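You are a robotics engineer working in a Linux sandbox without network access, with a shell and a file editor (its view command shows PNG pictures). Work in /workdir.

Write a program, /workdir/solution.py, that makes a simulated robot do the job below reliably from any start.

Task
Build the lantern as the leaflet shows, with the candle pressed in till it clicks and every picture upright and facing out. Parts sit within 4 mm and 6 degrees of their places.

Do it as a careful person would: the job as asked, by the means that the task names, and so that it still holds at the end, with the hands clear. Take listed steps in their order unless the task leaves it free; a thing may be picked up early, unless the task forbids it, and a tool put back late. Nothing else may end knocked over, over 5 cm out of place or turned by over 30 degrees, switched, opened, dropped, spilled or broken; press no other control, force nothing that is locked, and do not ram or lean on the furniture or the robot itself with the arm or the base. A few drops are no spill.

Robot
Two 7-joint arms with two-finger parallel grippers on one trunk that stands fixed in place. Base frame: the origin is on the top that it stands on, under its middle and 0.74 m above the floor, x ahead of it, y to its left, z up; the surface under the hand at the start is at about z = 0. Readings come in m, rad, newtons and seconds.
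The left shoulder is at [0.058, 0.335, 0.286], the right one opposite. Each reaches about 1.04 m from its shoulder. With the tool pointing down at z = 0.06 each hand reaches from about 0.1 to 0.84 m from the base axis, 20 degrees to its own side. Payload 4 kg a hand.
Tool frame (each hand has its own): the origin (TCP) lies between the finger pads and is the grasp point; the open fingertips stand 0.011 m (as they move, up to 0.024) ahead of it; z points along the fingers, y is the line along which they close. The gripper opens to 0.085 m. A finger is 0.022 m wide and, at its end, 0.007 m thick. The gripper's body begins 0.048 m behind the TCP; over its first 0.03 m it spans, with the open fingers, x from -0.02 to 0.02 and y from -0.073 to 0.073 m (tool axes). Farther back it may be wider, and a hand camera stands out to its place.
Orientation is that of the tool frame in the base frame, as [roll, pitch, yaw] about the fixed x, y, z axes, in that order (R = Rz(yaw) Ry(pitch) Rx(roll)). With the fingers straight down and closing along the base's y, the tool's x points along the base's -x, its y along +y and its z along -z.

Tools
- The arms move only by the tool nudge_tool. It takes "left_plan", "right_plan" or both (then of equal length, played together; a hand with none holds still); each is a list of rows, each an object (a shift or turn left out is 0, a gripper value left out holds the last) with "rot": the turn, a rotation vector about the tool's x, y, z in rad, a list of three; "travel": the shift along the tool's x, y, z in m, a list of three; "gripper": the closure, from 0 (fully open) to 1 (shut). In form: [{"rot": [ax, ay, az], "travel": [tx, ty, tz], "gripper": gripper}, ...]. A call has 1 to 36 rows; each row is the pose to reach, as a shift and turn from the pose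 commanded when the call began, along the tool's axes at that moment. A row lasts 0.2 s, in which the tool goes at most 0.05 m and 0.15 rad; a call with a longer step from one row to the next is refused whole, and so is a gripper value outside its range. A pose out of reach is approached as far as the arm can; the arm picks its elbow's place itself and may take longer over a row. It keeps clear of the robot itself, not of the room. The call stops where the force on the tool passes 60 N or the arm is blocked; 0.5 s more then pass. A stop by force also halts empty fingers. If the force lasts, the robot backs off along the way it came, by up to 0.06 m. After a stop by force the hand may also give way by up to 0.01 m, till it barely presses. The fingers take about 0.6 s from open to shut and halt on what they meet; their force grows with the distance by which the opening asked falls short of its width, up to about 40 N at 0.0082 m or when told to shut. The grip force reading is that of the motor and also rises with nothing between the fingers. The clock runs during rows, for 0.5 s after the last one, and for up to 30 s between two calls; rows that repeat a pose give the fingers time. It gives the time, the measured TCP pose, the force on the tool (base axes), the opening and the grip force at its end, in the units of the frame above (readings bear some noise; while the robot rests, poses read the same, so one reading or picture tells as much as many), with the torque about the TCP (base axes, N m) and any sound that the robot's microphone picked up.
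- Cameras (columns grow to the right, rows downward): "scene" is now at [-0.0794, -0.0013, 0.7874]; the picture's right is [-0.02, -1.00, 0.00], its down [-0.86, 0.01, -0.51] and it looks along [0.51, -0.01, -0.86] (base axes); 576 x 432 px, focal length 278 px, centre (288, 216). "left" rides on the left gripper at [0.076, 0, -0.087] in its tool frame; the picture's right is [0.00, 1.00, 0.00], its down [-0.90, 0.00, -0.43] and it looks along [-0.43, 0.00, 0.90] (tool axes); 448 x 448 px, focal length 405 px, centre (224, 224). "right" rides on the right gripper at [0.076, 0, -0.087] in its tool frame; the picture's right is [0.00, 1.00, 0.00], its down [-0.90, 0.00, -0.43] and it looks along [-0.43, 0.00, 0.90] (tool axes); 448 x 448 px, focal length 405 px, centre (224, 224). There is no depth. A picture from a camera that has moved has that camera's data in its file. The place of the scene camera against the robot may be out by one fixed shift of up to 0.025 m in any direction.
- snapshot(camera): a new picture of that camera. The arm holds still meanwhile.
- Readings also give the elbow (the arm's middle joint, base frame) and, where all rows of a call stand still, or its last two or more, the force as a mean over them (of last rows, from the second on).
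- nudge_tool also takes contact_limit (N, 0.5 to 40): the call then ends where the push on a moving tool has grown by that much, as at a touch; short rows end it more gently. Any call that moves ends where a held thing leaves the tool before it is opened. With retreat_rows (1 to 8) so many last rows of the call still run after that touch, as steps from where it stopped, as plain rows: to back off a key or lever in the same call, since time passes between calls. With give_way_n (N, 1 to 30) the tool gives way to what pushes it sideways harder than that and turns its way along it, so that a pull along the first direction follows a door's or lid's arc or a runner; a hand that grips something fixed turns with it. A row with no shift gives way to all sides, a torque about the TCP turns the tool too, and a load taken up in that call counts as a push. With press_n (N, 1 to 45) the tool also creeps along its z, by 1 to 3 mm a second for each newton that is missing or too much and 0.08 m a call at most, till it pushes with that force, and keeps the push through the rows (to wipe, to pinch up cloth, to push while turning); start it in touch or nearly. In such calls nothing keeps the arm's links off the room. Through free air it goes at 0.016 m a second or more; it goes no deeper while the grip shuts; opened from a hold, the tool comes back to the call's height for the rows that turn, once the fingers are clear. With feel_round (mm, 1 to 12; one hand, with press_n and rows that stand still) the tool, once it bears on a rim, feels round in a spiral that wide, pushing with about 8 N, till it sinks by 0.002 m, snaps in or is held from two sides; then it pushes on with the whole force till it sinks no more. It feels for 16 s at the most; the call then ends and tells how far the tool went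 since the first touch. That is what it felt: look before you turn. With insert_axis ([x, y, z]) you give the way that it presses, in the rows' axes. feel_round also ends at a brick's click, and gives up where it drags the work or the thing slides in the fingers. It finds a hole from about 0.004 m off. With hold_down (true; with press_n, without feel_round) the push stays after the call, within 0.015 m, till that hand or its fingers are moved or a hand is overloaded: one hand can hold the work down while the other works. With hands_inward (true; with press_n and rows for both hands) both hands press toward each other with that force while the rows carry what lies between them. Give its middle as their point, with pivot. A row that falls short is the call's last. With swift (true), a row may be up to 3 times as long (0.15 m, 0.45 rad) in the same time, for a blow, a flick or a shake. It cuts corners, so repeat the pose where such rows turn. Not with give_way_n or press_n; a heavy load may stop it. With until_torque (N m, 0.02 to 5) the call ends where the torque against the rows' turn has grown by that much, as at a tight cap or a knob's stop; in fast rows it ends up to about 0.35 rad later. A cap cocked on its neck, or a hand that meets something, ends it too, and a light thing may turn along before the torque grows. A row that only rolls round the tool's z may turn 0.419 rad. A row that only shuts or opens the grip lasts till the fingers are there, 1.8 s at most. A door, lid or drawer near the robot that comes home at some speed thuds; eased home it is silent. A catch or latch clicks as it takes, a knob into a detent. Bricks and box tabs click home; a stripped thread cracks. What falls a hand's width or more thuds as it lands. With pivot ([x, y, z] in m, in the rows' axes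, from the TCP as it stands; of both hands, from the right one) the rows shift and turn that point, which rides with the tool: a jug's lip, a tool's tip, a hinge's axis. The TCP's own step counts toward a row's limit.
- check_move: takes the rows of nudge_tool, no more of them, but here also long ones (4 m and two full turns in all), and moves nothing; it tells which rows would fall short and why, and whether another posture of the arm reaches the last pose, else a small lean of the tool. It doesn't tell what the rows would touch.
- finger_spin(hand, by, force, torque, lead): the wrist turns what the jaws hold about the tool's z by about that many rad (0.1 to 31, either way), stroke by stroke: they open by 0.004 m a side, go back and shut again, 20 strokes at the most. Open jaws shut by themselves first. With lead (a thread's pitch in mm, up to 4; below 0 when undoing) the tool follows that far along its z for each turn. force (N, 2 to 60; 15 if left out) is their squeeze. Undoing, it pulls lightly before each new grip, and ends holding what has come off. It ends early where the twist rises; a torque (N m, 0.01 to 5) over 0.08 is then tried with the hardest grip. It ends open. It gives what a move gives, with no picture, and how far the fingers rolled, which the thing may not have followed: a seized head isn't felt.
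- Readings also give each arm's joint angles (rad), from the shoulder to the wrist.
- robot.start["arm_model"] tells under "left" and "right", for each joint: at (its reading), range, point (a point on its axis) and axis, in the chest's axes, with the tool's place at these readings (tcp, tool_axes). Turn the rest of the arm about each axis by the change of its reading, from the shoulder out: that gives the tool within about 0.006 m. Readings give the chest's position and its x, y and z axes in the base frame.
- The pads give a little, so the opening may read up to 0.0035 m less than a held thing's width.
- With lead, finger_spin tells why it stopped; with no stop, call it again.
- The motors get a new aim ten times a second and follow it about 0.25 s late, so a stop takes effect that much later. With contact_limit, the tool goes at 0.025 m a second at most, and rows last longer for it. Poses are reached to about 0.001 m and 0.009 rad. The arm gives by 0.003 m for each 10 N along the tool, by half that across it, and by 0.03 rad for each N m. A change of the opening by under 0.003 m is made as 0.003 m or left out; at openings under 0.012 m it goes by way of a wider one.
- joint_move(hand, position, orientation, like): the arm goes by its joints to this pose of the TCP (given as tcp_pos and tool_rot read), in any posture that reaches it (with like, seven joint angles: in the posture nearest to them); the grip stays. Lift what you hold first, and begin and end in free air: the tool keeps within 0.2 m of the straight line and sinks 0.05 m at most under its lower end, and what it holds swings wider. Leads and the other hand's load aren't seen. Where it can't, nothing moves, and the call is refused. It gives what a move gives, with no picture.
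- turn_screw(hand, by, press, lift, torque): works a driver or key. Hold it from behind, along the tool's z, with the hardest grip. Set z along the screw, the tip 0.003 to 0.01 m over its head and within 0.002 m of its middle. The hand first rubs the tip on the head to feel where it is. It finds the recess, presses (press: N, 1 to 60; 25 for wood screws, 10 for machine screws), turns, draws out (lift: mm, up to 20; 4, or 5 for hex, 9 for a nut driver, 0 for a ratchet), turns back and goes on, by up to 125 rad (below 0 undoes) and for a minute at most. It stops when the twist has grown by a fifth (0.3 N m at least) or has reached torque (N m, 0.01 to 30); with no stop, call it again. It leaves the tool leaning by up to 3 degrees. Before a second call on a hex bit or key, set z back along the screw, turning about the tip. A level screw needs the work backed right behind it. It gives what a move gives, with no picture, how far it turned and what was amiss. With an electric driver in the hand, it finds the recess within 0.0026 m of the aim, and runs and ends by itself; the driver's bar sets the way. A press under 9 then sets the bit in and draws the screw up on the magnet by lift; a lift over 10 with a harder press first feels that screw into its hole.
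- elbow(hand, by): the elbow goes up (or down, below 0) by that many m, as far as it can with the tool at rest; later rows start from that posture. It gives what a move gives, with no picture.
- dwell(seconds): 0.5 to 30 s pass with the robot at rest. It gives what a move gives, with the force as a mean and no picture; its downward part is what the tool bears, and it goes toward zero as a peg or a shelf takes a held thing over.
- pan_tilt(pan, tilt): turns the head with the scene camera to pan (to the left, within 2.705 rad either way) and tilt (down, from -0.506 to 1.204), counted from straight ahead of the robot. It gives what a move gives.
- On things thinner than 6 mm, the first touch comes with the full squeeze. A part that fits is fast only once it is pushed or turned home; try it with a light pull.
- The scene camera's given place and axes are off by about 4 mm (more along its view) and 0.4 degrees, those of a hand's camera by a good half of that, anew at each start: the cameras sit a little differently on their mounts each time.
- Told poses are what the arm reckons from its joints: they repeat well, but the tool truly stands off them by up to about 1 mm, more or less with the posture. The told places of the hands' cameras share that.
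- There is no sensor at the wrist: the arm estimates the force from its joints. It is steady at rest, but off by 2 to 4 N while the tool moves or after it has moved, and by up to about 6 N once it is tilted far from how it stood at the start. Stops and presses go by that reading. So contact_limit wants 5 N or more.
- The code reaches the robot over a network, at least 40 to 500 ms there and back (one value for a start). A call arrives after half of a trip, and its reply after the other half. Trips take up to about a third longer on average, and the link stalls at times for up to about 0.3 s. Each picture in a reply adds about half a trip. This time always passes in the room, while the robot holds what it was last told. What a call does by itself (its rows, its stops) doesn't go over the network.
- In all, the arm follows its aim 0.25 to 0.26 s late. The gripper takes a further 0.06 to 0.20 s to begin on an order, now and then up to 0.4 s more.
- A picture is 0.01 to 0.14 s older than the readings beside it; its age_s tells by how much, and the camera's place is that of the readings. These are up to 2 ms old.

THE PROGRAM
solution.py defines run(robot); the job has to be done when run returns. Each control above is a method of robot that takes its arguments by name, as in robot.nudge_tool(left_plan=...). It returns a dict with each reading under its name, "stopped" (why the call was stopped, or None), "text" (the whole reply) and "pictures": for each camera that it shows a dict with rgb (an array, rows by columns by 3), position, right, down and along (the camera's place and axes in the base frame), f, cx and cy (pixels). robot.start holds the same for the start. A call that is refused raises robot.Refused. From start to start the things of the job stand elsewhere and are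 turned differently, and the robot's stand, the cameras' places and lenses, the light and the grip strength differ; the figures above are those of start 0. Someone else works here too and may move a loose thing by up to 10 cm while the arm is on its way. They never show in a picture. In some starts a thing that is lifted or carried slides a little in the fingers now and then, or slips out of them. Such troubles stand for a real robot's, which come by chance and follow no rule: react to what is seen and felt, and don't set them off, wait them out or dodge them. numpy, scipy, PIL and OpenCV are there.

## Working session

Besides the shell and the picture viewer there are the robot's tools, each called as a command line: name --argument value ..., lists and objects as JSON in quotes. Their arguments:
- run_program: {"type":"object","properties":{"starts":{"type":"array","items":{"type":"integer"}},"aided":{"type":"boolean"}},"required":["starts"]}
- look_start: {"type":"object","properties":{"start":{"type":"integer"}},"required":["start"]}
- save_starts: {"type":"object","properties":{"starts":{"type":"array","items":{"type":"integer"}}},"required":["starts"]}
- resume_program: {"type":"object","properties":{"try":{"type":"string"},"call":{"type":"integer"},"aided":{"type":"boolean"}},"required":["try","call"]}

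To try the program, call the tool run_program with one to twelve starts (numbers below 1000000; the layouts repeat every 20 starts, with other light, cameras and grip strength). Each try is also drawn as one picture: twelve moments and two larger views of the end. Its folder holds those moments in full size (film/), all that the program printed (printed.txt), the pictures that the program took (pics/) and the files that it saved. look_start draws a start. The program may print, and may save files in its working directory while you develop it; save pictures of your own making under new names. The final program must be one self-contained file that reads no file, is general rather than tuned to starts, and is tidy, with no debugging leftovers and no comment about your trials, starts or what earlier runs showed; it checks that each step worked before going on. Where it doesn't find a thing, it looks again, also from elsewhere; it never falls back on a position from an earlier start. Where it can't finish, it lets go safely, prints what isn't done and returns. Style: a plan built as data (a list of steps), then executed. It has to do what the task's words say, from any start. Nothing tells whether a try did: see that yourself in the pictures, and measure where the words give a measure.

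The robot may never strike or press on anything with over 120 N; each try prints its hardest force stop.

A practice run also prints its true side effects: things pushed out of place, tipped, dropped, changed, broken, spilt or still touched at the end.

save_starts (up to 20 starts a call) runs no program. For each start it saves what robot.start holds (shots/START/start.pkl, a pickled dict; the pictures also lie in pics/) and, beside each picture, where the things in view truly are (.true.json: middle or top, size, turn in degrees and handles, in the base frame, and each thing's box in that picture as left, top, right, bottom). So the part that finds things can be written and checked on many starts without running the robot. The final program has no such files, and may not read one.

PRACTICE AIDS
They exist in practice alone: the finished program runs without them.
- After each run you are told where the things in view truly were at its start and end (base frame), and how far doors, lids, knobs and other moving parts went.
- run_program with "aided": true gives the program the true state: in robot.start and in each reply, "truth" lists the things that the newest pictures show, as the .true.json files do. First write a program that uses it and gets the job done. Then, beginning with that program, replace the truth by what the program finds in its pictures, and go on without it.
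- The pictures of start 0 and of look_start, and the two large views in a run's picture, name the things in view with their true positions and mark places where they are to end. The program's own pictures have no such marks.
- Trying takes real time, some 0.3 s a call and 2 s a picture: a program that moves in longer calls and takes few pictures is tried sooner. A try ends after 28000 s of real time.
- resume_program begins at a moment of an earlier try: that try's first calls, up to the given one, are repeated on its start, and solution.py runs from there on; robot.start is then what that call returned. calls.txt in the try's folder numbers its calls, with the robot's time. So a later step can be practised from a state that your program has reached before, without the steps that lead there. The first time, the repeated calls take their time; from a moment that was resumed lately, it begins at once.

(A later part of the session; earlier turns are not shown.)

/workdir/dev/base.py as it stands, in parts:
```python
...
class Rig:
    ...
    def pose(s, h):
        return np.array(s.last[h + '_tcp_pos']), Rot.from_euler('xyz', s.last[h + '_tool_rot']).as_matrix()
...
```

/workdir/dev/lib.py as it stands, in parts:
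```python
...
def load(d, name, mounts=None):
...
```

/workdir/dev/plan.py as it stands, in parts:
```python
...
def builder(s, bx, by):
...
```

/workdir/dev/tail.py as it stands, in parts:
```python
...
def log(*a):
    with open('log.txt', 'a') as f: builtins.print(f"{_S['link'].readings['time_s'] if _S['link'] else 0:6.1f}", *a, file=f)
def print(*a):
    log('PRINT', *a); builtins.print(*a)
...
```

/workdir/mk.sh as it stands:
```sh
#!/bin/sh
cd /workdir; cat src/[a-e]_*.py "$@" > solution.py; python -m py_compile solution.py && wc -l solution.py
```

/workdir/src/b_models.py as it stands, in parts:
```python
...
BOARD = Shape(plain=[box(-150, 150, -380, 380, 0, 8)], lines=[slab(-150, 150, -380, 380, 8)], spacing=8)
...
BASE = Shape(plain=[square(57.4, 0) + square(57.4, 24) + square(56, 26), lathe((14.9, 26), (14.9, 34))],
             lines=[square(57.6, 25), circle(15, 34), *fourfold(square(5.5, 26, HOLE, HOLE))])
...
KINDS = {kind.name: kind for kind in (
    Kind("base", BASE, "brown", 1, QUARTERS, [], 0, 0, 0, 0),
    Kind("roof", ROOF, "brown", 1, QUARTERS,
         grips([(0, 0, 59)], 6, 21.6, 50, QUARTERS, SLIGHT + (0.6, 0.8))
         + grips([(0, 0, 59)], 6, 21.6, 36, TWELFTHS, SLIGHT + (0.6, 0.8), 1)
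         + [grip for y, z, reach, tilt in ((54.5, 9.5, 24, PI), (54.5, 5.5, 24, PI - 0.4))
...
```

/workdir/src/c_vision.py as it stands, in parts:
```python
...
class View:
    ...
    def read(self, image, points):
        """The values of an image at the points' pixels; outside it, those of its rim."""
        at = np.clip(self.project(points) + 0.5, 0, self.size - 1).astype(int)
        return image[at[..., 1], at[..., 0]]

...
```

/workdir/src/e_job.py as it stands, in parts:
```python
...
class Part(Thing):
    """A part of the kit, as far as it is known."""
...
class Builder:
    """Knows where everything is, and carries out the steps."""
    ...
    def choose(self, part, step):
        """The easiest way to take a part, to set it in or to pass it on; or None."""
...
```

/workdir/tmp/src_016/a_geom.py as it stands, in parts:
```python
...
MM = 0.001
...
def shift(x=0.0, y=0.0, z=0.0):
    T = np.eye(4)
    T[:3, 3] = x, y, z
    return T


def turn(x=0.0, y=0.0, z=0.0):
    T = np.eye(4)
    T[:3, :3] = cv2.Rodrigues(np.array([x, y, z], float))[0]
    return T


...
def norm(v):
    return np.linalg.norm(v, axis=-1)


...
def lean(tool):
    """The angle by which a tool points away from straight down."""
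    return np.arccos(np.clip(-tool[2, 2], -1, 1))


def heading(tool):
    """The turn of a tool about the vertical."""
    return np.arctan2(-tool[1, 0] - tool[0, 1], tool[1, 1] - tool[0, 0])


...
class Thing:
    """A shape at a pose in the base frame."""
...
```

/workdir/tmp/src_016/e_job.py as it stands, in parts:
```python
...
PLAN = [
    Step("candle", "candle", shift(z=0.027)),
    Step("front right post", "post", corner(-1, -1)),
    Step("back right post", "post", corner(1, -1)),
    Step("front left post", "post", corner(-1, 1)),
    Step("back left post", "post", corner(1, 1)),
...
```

```bash
cd /workdir; cat dev/plan.py; echo ------; cat dev/lib.py; echo ------; cat dev/both.py; echo -----; cat dev/ed.py; cat dev/show2.py; ls runs; grep -h "found \|DROP" runs/016*/log.txt | cut -c1-260
```

```text
import glob, pickle, time
for f in sorted(glob.glob('/workdir/src/[a-e]_*.py')): exec(compile(open(f).read(), f, 'exec'))
from types import SimpleNamespace as NS
np.set_printoptions(precision=3, suppress=True, linewidth=200)
def builder(s, bx, by):
    b = Builder(NS(start=pickle.load(open(f'/workdir/shots/{s}/start.pkl', 'rb'))))
    b.board = Thing(BOARD, shift(bx, by)); b.base = Thing(BASE, shift(bx - 0.01, by, 0.008), 'brown')
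    def add(name, x, y, T=np.eye(4)):
        k = KINDS[name]; p = shift(bx + x * MM, by + y * MM, 0.008)
        b.loose.append(Part(k.shape, p @ T, k.colour, k))
        if k.holder: b.fixtures.append(Thing(k.holder, p))
    add('roof', 70, 160); add('candle', -85, 140)
    for x in (-70, 50):
        for y in (265, 340): add('post', x, y)
    for x in (-80, 50):
        for y in (-160, -285): add('panel', x, y, turn(z=PI) @ turn(y=-0.035))
    return b
if __name__ == '__main__':
  for s, bx, by in ((0, .345, -.04), (1, .345, .01), (3, .345, -.14), (6, .345, -.09), (5, .295, -.04)):
    b = builder(s, bx, by); t = time.time(); out = []
    for step in PLAN:
        part = min((p for p in b.loose if p.kind.name == step.kind), key=lambda p: (p.lost, norm(p.middle - b.base.middle)))
        c = b.choose(part, step)
        out.append(f"{step.kind[:3]}({part.pose[0,3]:.2f},{part.pose[1,3]:.2f}) " + (f"{c.arm.name[0]} {lean(part.pose @ c.grip.pose):.2f} {heading(part.pose @ c.grip.pose):.1f}>{heading(b.base.pose @ c.seat @ c.grip.pose):.1f}" if c and c.seat is not None else 'PASS' if c else 'NONE'))
        b.loose.remove(part); b.built.append(Thing(part.shape, b.base.pose @ step.seat, part.colour))
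    print(bx, by, round(time.time() - t), ' | '.join(out))
------
import glob, pickle, sys, os
for f in sorted(glob.glob('/workdir/src/[a-c]_*.py')): exec(compile(open(f).read(), f, 'exec'))
from PIL import Image, ImageDraw
np.set_printoptions(precision=3, suppress=True, linewidth=200)
RUNS = sorted([d for d in glob.glob('/workdir/runs/00[67]_*') if os.path.exists(d + '/v_9roof_done.pkl')], key=lambda d: int(d.split('start')[1]))
HELD = dict(candle=(0.0375, .2, .35), post=(0.016, .6, .6), panel=(0.003, .7, .8), roof=(0.0216, .4, .4))
import functools
@functools.lru_cache(None)
def told_mount(d, cam):
    r = pickle.load(open(f"/workdir/shots/{d.split('start')[1]}/start.pkl", 'rb'))
    T = np.eye(4); T[:3, :3] = Rotation.from_euler('xyz', r[cam + '_tool_rot']).as_matrix(); T[:3, 3] = r[cam + '_tcp_pos']
    return inv(T) @ View(r['pictures'][cam]).told
from types import SimpleNamespace as NS
def load(d, name, mounts=None):
    r = pickle.load(open(f'{d}/v_{name}.pkl', 'rb'))
    (cam, pic), = r['pictures'].items()
    m = (mounts or {}).get(cam, r.get('mount', np.eye(4)))
    if cam == 'scene': v = View(pic)
    elif 'tool' in r: v = View(pic, NS(mount=m, tool=r['tool'], opening=r['opening']))
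    else:
        T = View(pic).told @ inv(told_mount(d, cam))
        kind = next((k for k in HELD if k in name), None); ph = name.split('_')[-1]
        w = 0.085 if kind is None else HELD[kind][0] if ph in ('shut', 'lift', 'over', 'hover') else 0.085 * (1 - HELD[kind][2 if ph == 'done' else 1])
        v = View(pic, NS(mount=m, tool=T, opening=w))
    v.reply = r; v.cam = cam; v.raw = pic['rgb']
    if v.arm: v.tool = v.arm.tool
    return v
def truth(v, name, near=None):
    c = [o for o in v.reply.get('truth', []) if name in o['name']]
    if not c: return None
    near = v.tool[:3, 3] if near is None else near
    return min(c, key=lambda o: np.linalg.norm(np.array(o['centre'])[:2] - near[:2]))
def draw(v, things, crop=None, S=448, label='', cols=((0, 255, 255), (255, 0, 255), (255, 255, 0))):
    x, y, s = crop or (224, 224, 448)
    im = Image.fromarray(v.raw).crop((x - s // 2, y - s // 2, x + s // 2, y + s // 2)).resize((S, S), Image.BICUBIC)
    d = ImageDraw.Draw(im); k = S / s
    f = lambda p: (p + 0.5 - [x - s // 2, y - s // 2]) * k
    for i, t in enumerate(things):
        pts, _ = v.samples([t], [o for o in things if o is not t])
        for p in f(v.project(pts)): d.point(list(p), fill=cols[i % len(cols)])
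    d.text((3, 3), label, fill=(255, 255, 0))
    return im
def sheet(ims, cols=3, name='z'):
    S = ims[0].width
    W = Image.new('RGB', (S * cols, ims[0].height * ((len(ims) + cols - 1) // cols)))
    for k, im in enumerate(ims): W.paste(im, (k % cols * S, k // cols * ims[0].height))
    W.save(f'/workdir/tmp/{name}.png')
------
import os, sys
exec(open('/workdir/dev/plan.py').read().split("if __name__")[0])
exec(open('/workdir/dev/lib.py').read().split('\n',2)[2])
def mounts_of(d):
    m={}
    for f in sorted(glob.glob(d+'/v_*.pkl'))[::-1]:
        r=pickle.load(open(f,'rb')); m.setdefault(next(iter(r['pictures'])), r['mount'])
        if len(m)==2: break
    return m
-----
A, M, V, R, J, T = 'src/a_geom.py', 'src/b_models.py', 'src/c_vision.py', 'src/d_arm.py', 'src/e_job.py', 'dev/tail.py'
def sub(f, a, b):
    s = open(f).read(); assert s.count(a) == 1, (s.count(a), a); open(f, 'w').write(s.replace(a, b))
def swap(f, start, end, new):
    """replace from start (inclusive) up to end (exclusive)"""
    s = open(f).read(); assert s.count(start) == 1, (s.count(start), start); i = s.index(start); j = s.index(end, i + 1) if end else len(s)
    open(f, 'w').write(s[:i] + new + s[j:])
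import sys
exec(open('/workdir/dev/lib.py').read())
S = int(os.environ.get('S', 400)); over = int(os.environ.get('O', 0)); cols = int(os.environ.get('C', 4))
ims = []
for a in sys.argv[1:]:
    if 'start' in a: d = '/workdir/runs/' + a; continue
    v = load(d, a.zfill(3))
    things = [Thing(KINDS[k].shape, T) for k, T in v.reply.get('things', []) if k in KINDS] if over else []
    ims.append(draw(v, things, None, S, d[-10:] + ' ' + a + ' ' + v.cam + ' ' + v.reply['why']))
sheet(ims, cols)
002_start0
003_start0
004_start0
005_start0
006_start1
006_start2
006_start3
006_start4
007_start10
007_start11
007_start12
007_start13
007_start14
007_start19
007_start3
007_start5
007_start6
007_start7
007_start8
007_start9
008_start0
009_start1
009_start11
009_start14
009_start3
009_start5
009_start6
010_start5
011_start5
012_start5
013_start5
014_start5
015_start0
015_start11
015_start14
015_start19
015_start5
015_start6
016_start1
016_start2
016_start3
016_start5
 153.7 DROP candle row 5 at [336.8  10.4  91.7] 0.0
 396.8 found candle 045 0.87 [325.1  36.4  34.6] r[-0.041 -0.012  0.   ] up [-0.01  0.04  1.  ] x [1.   0.   0.01] True | true-est [-1.8 -0.5 -0.6] tilt 3 yaw -118.0 224
 588.0 DROP panel row 18 at [382.1 -20.6 222. ] 0.0
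 691.3 found panel 084 0.77 [404.1 -31.1  42.2] r[-1.409 -0.357 -0.315] up [-0.06  0.99  0.12] x [ 0.91 -0.    0.42] True | true-est [-1.6 -5.4 -0.6] tilt 83 yaw 18.0 120
 742.3 found panel 090 0.72 [402.1 -36.9  47. ] r[-1.407 -0.363 -0.325] up [-0.05  0.99  0.12] x [ 0.9  -0.01  0.43] True | true-est [ 0.3  0.3 -5.5] tilt 83 yaw 18.0 56
 794.2 found panel 096 0.81 [404.3 -36.1  41.1] r[-1.406 -0.354 -0.315] up [-0.05  0.99  0.13] x [ 0.91 -0.01  0.42] True | true-est [-1.9 -0.5  0.3] tilt 83 yaw 18.0 54
 845.5 found panel 102 0.84 [404.1 -36.2  41.6] r[-1.409 -0.357 -0.315] up [-0.06  0.99  0.12] x [ 0.91 -0.    0.42] True | true-est [-1.7 -0.4 -0.1] tilt 83 yaw 18.0 56
 880.9 DROP panel row 12 at [335.9  52.7 221.9] 0.0
 957.2 found panel 114 0.79 [318.5  51.5  34.2] r[ 0.665 -0.426  1.919] up [ 0.26 -0.56  0.79] x [-0.33  0.71  0.62] True | true-est [-2.   0.3  0.2] tilt 38 yaw -155.0 60
1098.1 found panel 130 0.8 [318.6  51.6  34.6] r[ 0.664 -0.427  1.918] up [ 0.26 -0.56  0.79] x [-0.33  0.71  0.62] True | true-est [-2.   0.2 -0.1] tilt 38 yaw -155.0 129
1238.3 found panel 146 0.81 [318.4  51.3  34.6] r[ 0.664 -0.427  1.918] up [ 0.26 -0.56  0.79] x [-0.33  0.71  0.62] True | true-est [-1.8  0.4 -0.2] tilt 38 yaw -155.0 125
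1320.7 found panel 156 0.8 [318.   50.9  35. ] r[ 0.674 -0.409  1.919] up [ 0.27 -0.55  0.79] x [-0.33  0.72  0.62] True | true-est [-2.   0.5 -0.6] tilt 38 yaw -155.0 66
1366.2 DROP panel row 4 at [ 369.5 -162.2  221.8] 0.0
1416.6 found panel 164 0.82 [ 369.4 -190.8   30.2] r[-2.165 -0.375 -1.742] up [ 0.89  0.42 -0.19] x [ 0.21 -0.01  0.98] True | true-est [0.5 0.5 0.3] tilt 101 yaw -66.0 58
1460.0     REFUSED joint_move was refused: it found no way there; nothing moved [0.4100502185976029, -0.1399497814023971, 0.32]
1460.0     REFUSED joint_move was refused: it found no way there; nothing moved [0.4100502185976029, -0.1399497814023971, 0.32]
1638.4 found panel 185 0.82 [448.3 -68.   24.9] r[ 0.397 -1.534 -0.248] up [-1.   -0.09 -0.01] x [ 0.03 -0.4   0.92] False | true-est [-1.5 -0.9 -0.5] tilt 90 yaw 95.0 67
1718.4 found panel 191 0.84 [360.8 -76.3  24.2] r[0.248 1.556 0.397] up [1.   0.09 0.01] x [-0.03  0.4  -0.92] False | true-est [-1.6 -0.9 -0.6] tilt 90 yaw 95.0 60
1785.5 found panel 197 0.88 [ 263.7 -275.2    7.9] r[0.004 0.    3.14 ] up [0. 0. 1.] x [-1.  0.  0.] True | true-est [1.1 0.2 0.1] tilt 0 yaw -90.0 59
1845.9 found panel 203 0.89 [ 263.8 -275.3    7.8] r[0.004 0.    3.14 ] up [0. 0. 1.] x [-1.  0.  0.] True | true-est [1.1 0.3 0.2] tilt 0 yaw -90.0 50
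1902.1 found panel 209 0.88 [ 263.9 -275.     8. ] r[ 0.003 -0.003  3.139] up [ 0. -0.  1.] x [-1.  0.  0.] True | true-est [ 1.   0.1 -0. ] tilt 0 yaw -90.0 50
1957.9 found panel 215 0.88 [ 263.8 -275.1    7.9] r[0.004 0.    3.141] up [0. 0. 1.] x [-1.  0.  0.] True | true-est [1.1 0.1 0.1] tilt 0 yaw -90.0 47
2003.4 DROP roof row 6 at [333.8   9.6 209.3] 0.0
 146.8 DROP candle row 0 at [235.3  53.8  91.7] 0.0
 178.4 found candle 023 0.83 [203.6  92.   26.9] r[ 0.571 -1.484  0.577] up [-0.74 -0.67  0.01] x [0.01 0.01 1.  ] True | true-est [-0.3  0.5 -0.2] tilt 90 yaw -48.0 39
 350.0 found candle 039 0.83 [ 356.5 -274.6   26.9] r[-1.43  -1.039 -1.441] up [0.31 0.95 0.01] x [-0.   -0.01  1.  ] True | true-est [ 0.5  0.9 -0.1] tilt 90 yaw -18.0 45
 441.2 found candle 048 0.89 [ 356.5 -274.7   26.6] r[-1.428 -1.036 -1.444] up [0.31 0.95 0.01] x [-0.   -0.01  1.  ] True | true-est [0.5 1.  0.1] tilt 90 yaw -18.0 82
 530.3 found candle 057 0.88 [ 356.6 -274.6   26.8] r[-1.433 -1.047 -1.433] up [ 0.3   0.95 -0.  ] x [0. 0. 1.] True | true-est [0.5 0.8 0.2] tilt 90 yaw -18.0 82
 708.1 DROP panel row 13 at [ 336.  -103.8  221.8] 0.0
 755.6 found panel 085 0.86 [ 337.9 -112.3   10. ] r[ 0.894  1.087 -1.226] up [ 0.15 -0.95  0.27] x [ 0.   -0.27 -0.96] False | true-est [0.5 1.2 0.4] tilt 75 yaw 8.0 51
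 834.0 found panel 092 0.85 [ 350.9 -195.9   33.8] r[-1.518  1.338  1.188] up [-0.15  0.95 -0.26] x [ 0.01 -0.27 -0.96] False | true-est [ 0.7  1.  -0.1] tilt 75 yaw 8.0 52
 909.1 found panel 099 0.84 [ 337.9 -112.3   10. ] r[ 0.896  1.09  -1.225] up [ 0.15 -0.95  0.26] x [ 0.   -0.26 -0.96] False | true-est [0.5 1.2 0.4] tilt 75 yaw 8.0 60
 988.1 found panel 106 0.83 [ 350.9 -195.8   33.8] r[-1.517  1.345  1.191] up [-0.15  0.95 -0.27] x [ 0.01 -0.27 -0.96] False | true-est [ 0.7  1.  -0. ] tilt 75 yaw 8.0 53
1038.6 DROP panel row 13 at [284.7   1.  221.7] 0.0
1103.7 DROP panel row 9 at [ 295.2 -119.2  222. ] 0.0
1155.9 found panel 121 0.81 [284.8 -97.8  44.9] r[ 1.078 -1.293 -1.084] up [-1.    0.01 -0.  ] x [-0.01 -0.98  0.17] True | true-est [-0.8 -0.5  0.2] tilt 90 yaw 90.0 61
1235.9 found panel 131 0.81 [284.9 -97.8  45.5] r[ 1.081 -1.292 -1.084] up [-1.    0.01 -0.  ] x [-0.01 -0.99  0.17] True | true-est [-0.9 -0.4 -0.3] tilt 90 yaw 90.0 50
1314.2 found panel 141 0.8 [284.8 -97.9  45.8] r[ 1.082 -1.292 -1.085] up [-1.    0.01 -0.  ] x [-0.01 -0.99  0.17] True | true-est [-0.8 -0.4 -0.7] tilt 90 yaw 90.0 56
1393.0 found panel 151 0.8 [284.7 -97.7  45.1] r[ 1.08  -1.29  -1.084] up [-1.  0. -0.] x [-0.   -0.99  0.17] True | true-est [-0.7 -0.5 -0. ] tilt 90 yaw 90.0 57
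1432.3     REFUSED joint_move was refused: it found no way there; nothing moved [0.3656223041113, 0.1201677156305733, 0.26]
1432.3     REFUSED joint_move was refused: it found no way there; nothing moved [0.3656223041113, 0.1201677156305733, 0.26]
1444.8     REFUSED joint_move was refused: it found no way there; nothing moved [0.3656223041113, 0.1201677156305733, 0.26]
1444.8     REFUSED joint_move was refused: it found no way there; nothing moved [0.3656223041113, 0.1201677156305733, 0.26]
1478.9 DROP roof row 3 at [298.  -13.5 208.5] 0.0
 152.6 DROP candle row 4 at [ 334.9 -139.8   90.8] 0.0
 226.4 found candle 027 0.9 [277.7 -56.2  28.1] r[-0.589 -1.5   -0.583] up [-0.73  0.68 -0.01] x [-0.01  0.01  1.  ] True | true-est [ 0.4 -0.5 -0.9] tilt 90 yaw -133.0 62
 500.8 DROP panel row 19 at [ 380.4 -165.9  221.5] 0.0
 544.1 found panel 064 0.84 [ 460.8 -103.4    9.6] r[ 1.692 -0.813  1.678] up [ 0.62 -0.78 -0.01] x [ 0.01 -0.    1.  ] False | true-est [ 0.8 -0.2  0.7] tilt 90 yaw -141.0 49
 592.2 found panel 070 0.88 [ 461.2 -103.3    9.7] r[ 1.688 -0.815  1.681] up [ 0.62 -0.78 -0.  ] x [ 0. -0.  1.] False | true-est [ 0.5 -0.2  0.4] tilt 90 yaw -141.0 51
 639.9 found panel 076 0.82 [ 515.8 -172.4    8.5] r[-1.689  0.806  1.677] up [-0.62  0.78 -0.  ] x [ 0.01  0.   -1.  ] False | true-est [ 0.6 -0.1  1.7] tilt 90 yaw -141.0 45
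 687.5 found panel 082 0.88 [ 515.7 -172.1    9.1] r[-1.682  0.811  1.685] up [-0.62  0.78  0.  ] x [-0.  0. -1.] False | true-est [ 0.6 -0.3  0.8] tilt 90 yaw -141.0 45
 715.6 DROP panel row 0 at [ 277.7 -267.3  221.5] 0.0
 761.5 found panel 090 0.85 [ 315.4 -298.    12. ] r[-1.699 -0.689 -1.99 ] up [0.77 0.62 0.12] x [-0.15 -0.01  0.99] True | true-est [0.6 0.6 0.5] tilt 83 yaw -52.0 51
 846.0 found panel 097 0.83 [ 314.6 -314.1   12.7] r[-1.695 -0.708 -1.967] up [0.76 0.64 0.11] x [-0.15 -0.    0.99] True | true-est [ 0.9 -0.  -0.7] tilt 84 yaw -50.0 59
 954.3 found panel 105 0.82 [ 313.8 -313.4   12.6] r[-1.702 -0.701 -1.975] up [0.77 0.63 0.11] x [-0.15 -0.    0.99] True | true-est [ 0.5 -0.4 -0.7] tilt 83 yaw -51.0 66
1062.4 found panel 113 0.79 [ 312.3 -312.2   12.5] r[-1.71  -0.683 -1.988] up [0.78 0.62 0.12] x [-0.15 -0.    0.99] True | true-est [ 1.5  0.1 -0.7] tilt 83 yaw -52.0 60
1139.7 DROP panel row 0 at [ 386.3 -387.5  221.7] 0.0
3535.5 DROP panel row 9 at [ 292.1 -141.6  221.9] 0.0
3606.4 found panel 396 0.82 [ 294.3 -166.9  109.4] r[-0.071  1.202  2.885] up [-0.04  0.71  0.7 ] x [-1.   -0.   -0.05] True | true-est [ 1.3 -0.4  0.7] tilt 45 yaw -92.0 54
3843.1 found panel 434 0.84 [ 291.  -138.5   34.3] r[ 0.045 -0.002  3.117] up [ 0.03 -0.    1.  ] x [-1.    0.02  0.03] True | true-est [ 0.7  0.6 -0.2] tilt 2 yaw -91.0 57
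3905.5 DROP roof row 3 at [354.5 -94.9 209.1] 0.0
3948.6 found roof 448 0.86 [347.3  19.9  59.9] r[-0.123  2.355  0.052] up [ 0.7   0.07 -0.71] x [-0.7  -0.07 -0.71] True | true-est [ 1.2 -0.4 -0.2] tilt 134 yaw 96.0 44
4002.3 found roof 454 0.81 [347.4  19.3  60.7] r[-0.128  2.358  0.048] up [ 0.7   0.07 -0.71] x [-0.71 -0.08 -0.7 ] True | true-est [ 1.2  0.3 -0.9] tilt 134 yaw 96.0 47
4057.3 found roof 460 0.87 [347.1  19.6  60.9] r[-0.129  2.36   0.044] up [ 0.7   0.07 -0.71] x [-0.71 -0.08 -0.7 ] True | true-est [ 1.5  0.1 -1. ] tilt 134 yaw 96.0 50
4109.3 found roof 466 0.82 [347.3  19.8  60.5] r[-0.129  2.359  0.048] up [ 0.7   0.07 -0.71] x [-0.71 -0.08 -0.7 ] True | true-est [ 1.2 -0.2 -0.7] tilt 134 yaw 96.0 45
 169.7 DROP candle row 1 at [247.3  30.2  92. ] 0.0
 213.9 found candle 024 0.82 [235.8  73.4  27. ] r[-1.474 -0.994 -1.495] up [0.38 0.93 0.01] x [-0.01 -0.01  1.  ] True | true-est [ 0.4 -0.4 -0.4] tilt 90 yaw -22.0 46
 509.4 DROP panel row 24 at [327.1 -40.1 222.3] 0.0
 637.6 found panel 068 0.86 [328.5 -38.1  34.4] r[-0.008  0.003  0.037] up [0.   0.01 1.  ] x [ 1.    0.04 -0.  ] True | true-est [-0.7 -0.2 -0.4] tilt 1 yaw 92.0 66
 709.1 DROP panel row 13 at [285.9   2.4 221.4] 0.0
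 781.6 DROP panel row 10 at [ 291.4 -100.4  221.5] 0.0
 870.5 found panel 092 0.86 [ 295.7 -117.     8.5] r[-0.347 -0.27  -1.78 ] up [0.09 0.36 0.93] x [-0.21 -0.9   0.37] True | true-est [ 1.4 -1.  -0.4] tilt 22 yaw -13.0 61
 933.6 found panel 098 0.81 [ 296.1 -117.4    8.1] r[-0.346 -0.273 -1.781] up [0.09 0.36 0.93] x [-0.22 -0.9   0.37] True | true-est [ 1.1 -0.7  0.1] tilt 22 yaw -13.0 62
 994.7 found panel 104 0.87 [ 295.8 -117.2    8.1] r[-0.348 -0.272 -1.782] up [0.09 0.36 0.93] x [-0.22 -0.9   0.37] True | true-est [ 1.3 -0.8  0.1] tilt 22 yaw -13.0 53
1055.3 found panel 110 0.79 [ 296.1 -116.4   12. ] r[-0.355 -0.28  -1.779] up [0.09 0.37 0.92] x [-0.21 -0.9   0.38] True | true-est [ 1.  -2.  -3.6] tilt 22 yaw -13.0 56
1109.5     REFUSED joint_move was refused: it found no way there; nothing moved [0.3651360235400863, 0.12008617773116147, 0.26]
1109.5     REFUSED joint_move was refused: it found no way there; nothing moved [0.3651360235400863, 0.12008617773116147, 0.26]
1123.2     REFUSED joint_move was refused: it found no way there; nothing moved [0.3651360235400863, 0.12008617773116145, 0.26]
1123.2     REFUSED joint_move was refused: it found no way there; nothing moved [0.3651360235400863, 0.12008617773116145, 0.26]
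1130.3     REFUSED joint_move was refused: it found no way there; nothing moved [0.3, -0.58, 0.3]
1130.3     REFUSED joint_move was refused: it found no way there; nothing moved [0.3, -0.58, 0.3]
```

```bash
cd /workdir; cat > dev/situ.py <<'EOF'
import re, sys
exec(open('/workdir/dev/plan.py').read().split("if __name__")[0])
def situation(run, n):
    d = f'/workdir/runs/{run}'; L = open(d + '/log.txt').read()
    r = pickle.load(open(f'{d}/v_{n}.pkl', 'rb'))
    s = int(run.split('start')[1]) % 20
    b = Builder(NS(start=pickle.load(open(f'/workdir/shots/{s}/start.pkl', 'rb'))))
    m = re.findall(r'board \[(.*?)\] r\[(.*?)\]', L)[-1]
    P = lambda a, c: shift(*np.array(a.split(), float) * MM) @ turn(*np.array(c.split(), float))
    b.board = Thing(BOARD, P(*m)); b.P = P
    for k, T in r['things']:
        if k == 'base': b.base = Thing(BASE, T, 'brown')
        elif k != 'fix':
            K = KINDS[k]
            if norm((T - b.base.pose)[:2, 3]) < 0.07 and T[2, 2] > 0.999: b.built.append(Thing(K.shape, T, K.colour))
            else: b.loose.append(Part(K.shape, T, K.colour, K))
    ref = builder(s, *b.board.pose[:2, 3]); b.fixtures = ref.fixtures
    return b, L
def show(c, part):
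    if not c: return 'NONE'
    T = part.pose @ c.grip.pose
    return f"{c.arm.name} {'PASS' if c.seat is None else 'direct'} lean {lean(T):.2f} head {heading(T):.1f} glean {lean(c.grip.pose):.2f} w {c.grip.width} cost {c.grip.cost:.2f} at {np.round(c.grip.pose[:3,3]*1000)}"
if __name__ == '__main__':
  for run in sys.argv[1:]:
    L = open(f'/workdir/runs/{run}/log.txt').read(); last = None
    for kind, n, a, c, ori in re.findall(r'found (\w+) (\d+) \S+ \[(.*?)\] r\[(.*?)\] up .*? (True|False)', L):
        b, _ = situation(run, n); K = KINDS[kind]
        part = Part(K.shape, b.P(a, c), K.colour, K, oriented=ori == 'True')
        if last is not None and norm(last - part.middle) < 0.008: continue
        last = part.middle
        b.loose.append(part)
        step = next((s for s in PLAN if s.kind == kind and not any(norm((t.pose - b.base.pose @ s.seat)[:3, 3]) < 0.005 for t in b.built)))
        t = time.time(); ch = b.choose(part, step)
        print(run, n, kind, np.round(part.middle * 1000), 'up', np.round(part.pose[:3, 2], 2), ori, step.name, '->', show(ch, part), round(time.time() - t, 1), flush=True)
EOF
(python dev/situ.py 016_start1 016_start2 016_start3 016_start5 > tmp/situ.txt 2>&1 &) ; ./mk.sh
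```

```text
1451 solution.py
```

run_program --starts '[21,22,23,24,25,26]'

```text
start 21: the program ran to its end; ended at 279 s after 93 calls; force stops 0; side effects: none; picture: runs/017_start21/film.png
truly, at the start (base frame, m): grooved post middle [0.275, 0.275, 0.062], turned -90.0 degrees; grooved post middle [0.275, 0.35, 0.062], turned -90.0 degrees; grooved post middle [0.395, 0.275, 0.062], turned -90.0 degrees; grooved post middle [0.395, 0.35, 0.062], turned -90.0 degrees; picture panel middle [0.266, -0.15, 0.052], turned -90.0 degrees; picture panel middle [0.267, -0.275, 0.052], turned -90.0 degrees; picture panel middle [0.396, -0.15, 0.052], turned -90.0 degrees; picture panel middle [0.397, -0.275, 0.052], turned -90.0 degrees; lantern roof middle [0.415, 0.17, 0.042], turned -90.0 degrees; electric candle middle [0.26, 0.15, 0.035], turned -90.0 degrees; lantern base middle [0.335, 0.01, 0.025], turned -90.0 degrees; lantern kit board middle [0.345, 0.01, 0.013], turned -90.0 degrees; lantern leaflet middle [0.633, -0.027, 0.133], turned -90.0 degrees
truly, at the end (base frame, m): grooved post middle [0.275, 0.275, 0.062], turned -90.0 degrees; grooved post middle [0.275, 0.35, 0.062], turned -90.0 degrees; grooved post middle [0.395, 0.275, 0.062], turned -90.0 degrees; grooved post middle [0.395, 0.35, 0.062], turned -90.0 degrees; picture panel middle [0.266, -0.15, 0.052], turned -90.0 degrees; picture panel middle [0.267, -0.275, 0.052], turned -90.0 degrees; picture panel middle [0.396, -0.15, 0.052], turned -90.0 degrees; picture panel middle [0.397, -0.275, 0.052], turned -90.0 degrees; lantern roof middle [0.415, 0.17, 0.042], turned -90.0 degrees; electric candle middle [0.26, 0.15, 0.035], turned -90.0 degrees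; lantern base middle [0.335, 0.01, 0.025], turned -90.0 degrees; lantern kit board middle [0.345, 0.01, 0.013], turned -90.0 degrees; lantern leaflet middle [0.633, -0.027, 0.133], turned -90.0 degrees
survey: the lantern's base is not in sight.
survey: the lantern's base is not in sight.
survey: the lantern's base is not in sight.
survey: the lantern's base is not in sight.
survey: the lantern's base is not in sight.
survey: the lantern's base is not in sight.
survey: the lantern's base is not in sight.
survey: the lantern's base is not in sight.
Stopped: survey failed 8 times. Not done: candle, front right post, back right post, front left post, back left post, back panel, left panel, right panel, front panel, roof.

start 22: the program ran to its end; ended at 205 s after 82 calls; force stops 0; side effects: none; picture: runs/017_start22/film.png
truly, at the start (base frame, m): grooved post middle [0.225, 0.225, 0.062], turned -90.0 degrees; grooved post middle [0.225, 0.3, 0.062], turned -90.0 degrees; grooved post middle [0.345, 0.225, 0.062], turned -90.0 degrees; grooved post middle [0.345, 0.3, 0.062], turned -90.0 degrees; picture panel middle [0.216, -0.2, 0.052], turned -90.0 degrees; picture panel middle [0.217, -0.325, 0.052], turned -90.0 degrees; picture panel middle [0.346, -0.2, 0.052], turned -90.0 degrees; picture panel middle [0.347, -0.325, 0.052], turned -90.0 degrees; lantern roof middle [0.365, 0.12, 0.042], turned -90.0 degrees; electric candle middle [0.21, 0.1, 0.035], turned -90.0 degrees; lantern leaflet middle [0.583, -0.06, 0.133], turned -88.0 degrees; lantern base middle [0.285, -0.04, 0.025], turned -90.0 degrees; lantern kit board middle [0.295, -0.04, 0.013], turned -90.0 degrees
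truly, at the end (base frame, m): grooved post middle [0.225, 0.225, 0.062], turned -90.0 degrees; grooved post middle [0.225, 0.3, 0.062], turned -90.0 degrees; grooved post middle [0.345, 0.225, 0.062], turned -90.0 degrees; grooved post middle [0.345, 0.3, 0.062], turned -90.0 degrees; picture panel middle [0.216, -0.2, 0.052], turned -90.0 degrees; picture panel middle [0.217, -0.325, 0.052], turned -90.0 degrees; picture panel middle [0.346, -0.2, 0.052], turned -90.0 degrees; picture panel middle [0.347, -0.325, 0.052], turned -90.0 degrees; lantern roof middle [0.365, 0.12, 0.042], turned -90.0 degrees; electric candle middle [0.21, 0.1, 0.035], turned -90.0 degrees; lantern base middle [0.285, -0.04, 0.025], turned -90.0 degrees; lantern kit board middle [0.295, -0.04, 0.013], turned -90.0 degrees; lantern leaflet middle [0.583, -0.06, 0.133], turned -88.0 degrees
survey: the lantern's base is not in sight.
survey: the lantern's base is not in sight.
survey: the lantern's base is not in sight.
survey: the lantern's base is not in sight.
survey: the lantern's base is not in sight.
survey: the lantern's base is not in sight.
survey: the lantern's base is not in sight.
survey: the lantern's base is not in sight.
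Stopped: survey failed 8 times. Not done: candle, front right post, back right post, front left post, back left post, back panel, left panel, right panel, front panel, roof.

start 23: the program ran to its end; ended at 285 s after 90 calls; force stops 0; side effects: none; picture: runs/017_start23/film.png
truly, at the start (base frame, m): grooved post middle [0.275, 0.125, 0.062], turned -90.0 degrees; grooved post middle [0.275, 0.2, 0.062], turned -90.0 degrees; grooved post middle [0.395, 0.125, 0.062], turned -90.0 degrees; grooved post middle [0.395, 0.2, 0.062], turned -90.0 degrees; picture panel middle [0.267, -0.3, 0.052], turned -90.0 degrees; picture panel middle [0.267, -0.425, 0.052], turned -90.0 degrees; picture panel middle [0.397, -0.3, 0.052], turned -90.0 degrees; picture panel middle [0.397, -0.425, 0.052], turned -90.0 degrees; lantern roof middle [0.415, 0.02, 0.042], turned -90.0 degrees; electric candle middle [0.26, 0.0, 0.035], turned -90.0 degrees; lantern leaflet middle [0.638, -0.144, 0.133], turned -90.0 degrees; lantern base middle [0.335, -0.14, 0.025], turned -90.0 degrees; lantern kit board middle [0.345, -0.14, 0.013], turned -90.0 degrees
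truly, at the end (base frame, m): grooved post middle [0.275, 0.125, 0.062], turned -90.0 degrees; grooved post middle [0.275, 0.2, 0.062], turned -90.0 degrees; grooved post middle [0.395, 0.125, 0.062], turned -90.0 degrees; grooved post middle [0.395, 0.2, 0.062], turned -90.0 degrees; picture panel middle [0.267, -0.3, 0.052], turned -90.0 degrees; picture panel middle [0.267, -0.425, 0.052], turned -90.0 degrees; picture panel middle [0.397, -0.3, 0.052], turned -90.0 degrees; picture panel middle [0.397, -0.425, 0.052], turned -90.0 degrees; lantern roof middle [0.415, 0.02, 0.042], turned -90.0 degrees; electric candle middle [0.26, 0.0, 0.035], turned -90.0 degrees
survey: the lantern's base is not in sight.
survey: the lantern's base is not in sight.
survey: the lantern's base is not in sight.
survey: the lantern's base is not in sight.
survey: the lantern's base is not in sight.
survey: the lantern's base is not in sight.
survey: the lantern's base is not in sight.
survey: the lantern's base is not in sight.
Stopped: survey failed 8 times. Not done: candle, front right post, back right post, front left post, back left post, back panel, left panel, right panel, front panel, roof.

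start 24: the program ran to its end; ended at 216 s after 83 calls; force stops 0; side effects: none; picture: runs/017_start24/film.png
truly, at the start (base frame, m): grooved post middle [0.225, 0.225, 0.062], turned -90.0 degrees; grooved post middle [0.225, 0.3, 0.062], turned -90.0 degrees; grooved post middle [0.345, 0.225, 0.062], turned -90.0 degrees; grooved post middle [0.345, 0.3, 0.062], turned -90.0 degrees; picture panel middle [0.216, -0.2, 0.052], turned -90.0 degrees; picture panel middle [0.217, -0.325, 0.052], turned -90.0 degrees; picture panel middle [0.346, -0.2, 0.052], turned -90.0 degrees; picture panel middle [0.347, -0.325, 0.052], turned -90.0 degrees; lantern roof middle [0.365, 0.12, 0.042], turned -90.0 degrees; electric candle middle [0.21, 0.1, 0.035], turned -90.0 degrees; lantern leaflet middle [0.582, -0.07, 0.133], turned -92.0 degrees; lantern base middle [0.285, -0.04, 0.025], turned -90.0 degrees; lantern kit board middle [0.295, -0.04, 0.013], turned -90.0 degrees
truly, at the end (base frame, m): grooved post middle [0.225, 0.225, 0.062], turned -90.0 degrees; grooved post middle [0.225, 0.3, 0.062], turned -90.0 degrees; grooved post middle [0.345, 0.225, 0.062], turned -90.0 degrees; grooved post middle [0.345, 0.3, 0.062], turned -90.0 degrees; picture panel middle [0.216, -0.2, 0.052], turned -90.0 degrees; picture panel middle [0.217, -0.325, 0.052], turned -90.0 degrees; picture panel middle [0.346, -0.2, 0.052], turned -90.0 degrees; picture panel middle [0.347, -0.325, 0.052], turned -90.0 degrees; lantern roof middle [0.365, 0.12, 0.042], turned -90.0 degrees; electric candle middle [0.21, 0.1, 0.035], turned -90.0 degrees; lantern base middle [0.285, -0.04, 0.025], turned -90.0 degrees; lantern kit board middle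 [0.295, -0.04, 0.013], turned -90.0 degrees; lantern leaflet middle [0.582, -0.07, 0.133], turned -92.0 degrees
survey: the lantern's base is not in sight.
survey: the lantern's base is not in sight.
survey: the lantern's base is not in sight.
survey: the lantern's base is not in sight.
survey: the lantern's base is not in sight.
survey: the lantern's base is not in sight.
survey: the lantern's base is not in sight.
survey: the lantern's base is not in sight.
Stopped: survey failed 8 times. Not done: candle, front right post, back right post, front left post, back left post, back panel, left panel, right panel, front panel, roof.

start 25: the program ran to its end; ended at 215 s after 88 calls; force stops 0; side effects: none; picture: runs/017_start25/film.png
truly, at the start (base frame, m): grooved post middle [0.225, 0.225, 0.062], turned -90.0 degrees; grooved post middle [0.225, 0.3, 0.062], turned -90.0 degrees; grooved post middle [0.345, 0.225, 0.062], turned -90.0 degrees; grooved post middle [0.345, 0.3, 0.062], turned -90.0 degrees; picture panel middle [0.216, -0.2, 0.052], turned -90.0 degrees; picture panel middle [0.217, -0.325, 0.052], turned -90.0 degrees; picture panel middle [0.346, -0.2, 0.052], turned -90.0 degrees; picture panel middle [0.347, -0.325, 0.052], turned -90.0 degrees; lantern roof middle [0.365, 0.12, 0.042], turned -90.0 degrees; electric candle middle [0.21, 0.1, 0.035], turned -90.0 degrees; lantern leaflet middle [0.559, -0.097, 0.133], turned -90.0 degrees; lantern base middle [0.285, -0.04, 0.025], turned -90.0 degrees; lantern kit board middle [0.295, -0.04, 0.013], turned -90.0 degrees
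truly, at the end (base frame, m): grooved post middle [0.225, 0.225, 0.062], turned -90.0 degrees; grooved post middle [0.225, 0.3, 0.062], turned -90.0 degrees; grooved post middle [0.345, 0.225, 0.062], turned -90.0 degrees; grooved post middle [0.345, 0.3, 0.062], turned -90.0 degrees; picture panel middle [0.216, -0.2, 0.052], turned -90.0 degrees; picture panel middle [0.217, -0.325, 0.052], turned -90.0 degrees; picture panel middle [0.346, -0.2, 0.052], turned -90.0 degrees; picture panel middle [0.347, -0.325, 0.052], turned -90.0 degrees; lantern roof middle [0.365, 0.12, 0.042], turned -90.0 degrees; electric candle middle [0.21, 0.1, 0.035], turned -90.0 degrees; lantern base middle [0.285, -0.04, 0.025], turned -90.0 degrees; lantern kit board middle [0.295, -0.04, 0.013], turned -90.0 degrees
survey: the lantern's base is not in sight.
survey: the lantern's base is not in sight.
survey: the lantern's base is not in sight.
survey: the lantern's base is not in sight.
survey: the lantern's base is not in sight.
survey: the lantern's base is not in sight.
survey: the lantern's base is not in sight.
survey: the lantern's base is not in sight.
Stopped: survey failed 8 times. Not done: candle, front right post, back right post, front left post, back left post, back panel, left panel, right panel, front panel, roof.

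start 26: the program ran to its end; ended at 254 s after 90 calls; force stops 0; side effects: none; picture: runs/017_start26/film.png
truly, at the start (base frame, m): grooved post middle [0.275, 0.175, 0.062], turned -90.0 degrees; grooved post middle [0.275, 0.25, 0.062], turned -90.0 degrees; grooved post middle [0.395, 0.175, 0.062], turned -90.0 degrees; grooved post middle [0.395, 0.25, 0.062], turned -90.0 degrees; picture panel middle [0.267, -0.25, 0.052], turned -90.0 degrees; picture panel middle [0.267, -0.375, 0.052], turned -90.0 degrees; picture panel middle [0.397, -0.25, 0.052], turned -90.0 degrees; picture panel middle [0.397, -0.375, 0.052], turned -90.0 degrees; lantern roof middle [0.415, 0.07, 0.042], turned -90.0 degrees; electric candle middle [0.26, 0.05, 0.035], turned -90.0 degrees; lantern leaflet middle [0.627, -0.153, 0.133], turned -93.0 degrees; lantern base middle [0.335, -0.09, 0.025], turned -90.0 degrees; lantern kit board middle [0.345, -0.09, 0.013], turned -90.0 degrees
truly, at the end (base frame, m): grooved post middle [0.275, 0.175, 0.062], turned -90.0 degrees; grooved post middle [0.275, 0.25, 0.062], turned -90.0 degrees; grooved post middle [0.395, 0.175, 0.062], turned -90.0 degrees; grooved post middle [0.395, 0.25, 0.062], turned -90.0 degrees; picture panel middle [0.267, -0.25, 0.052], turned -90.0 degrees; picture panel middle [0.267, -0.375, 0.052], turned -90.0 degrees; picture panel middle [0.397, -0.25, 0.052], turned -90.0 degrees; picture panel middle [0.397, -0.375, 0.052], turned -90.0 degrees; lantern roof middle [0.415, 0.07, 0.042], turned -90.0 degrees; electric candle middle [0.26, 0.05, 0.035], turned -90.0 degrees
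survey: the lantern's base is not in sight.
survey: the lantern's base is not in sight.
survey: the lantern's base is not in sight.
survey: the lantern's base is not in sight.
survey: the lantern's base is not in sight.
survey: the lantern's base is not in sight.
survey: the lantern's base is not in sight.
survey: the lantern's base is not in sight.
Stopped: survey failed 8 times. Not done: candle, front right post, back right post, front left post, back left post, back panel, left panel, right panel, front panel, roof.
```

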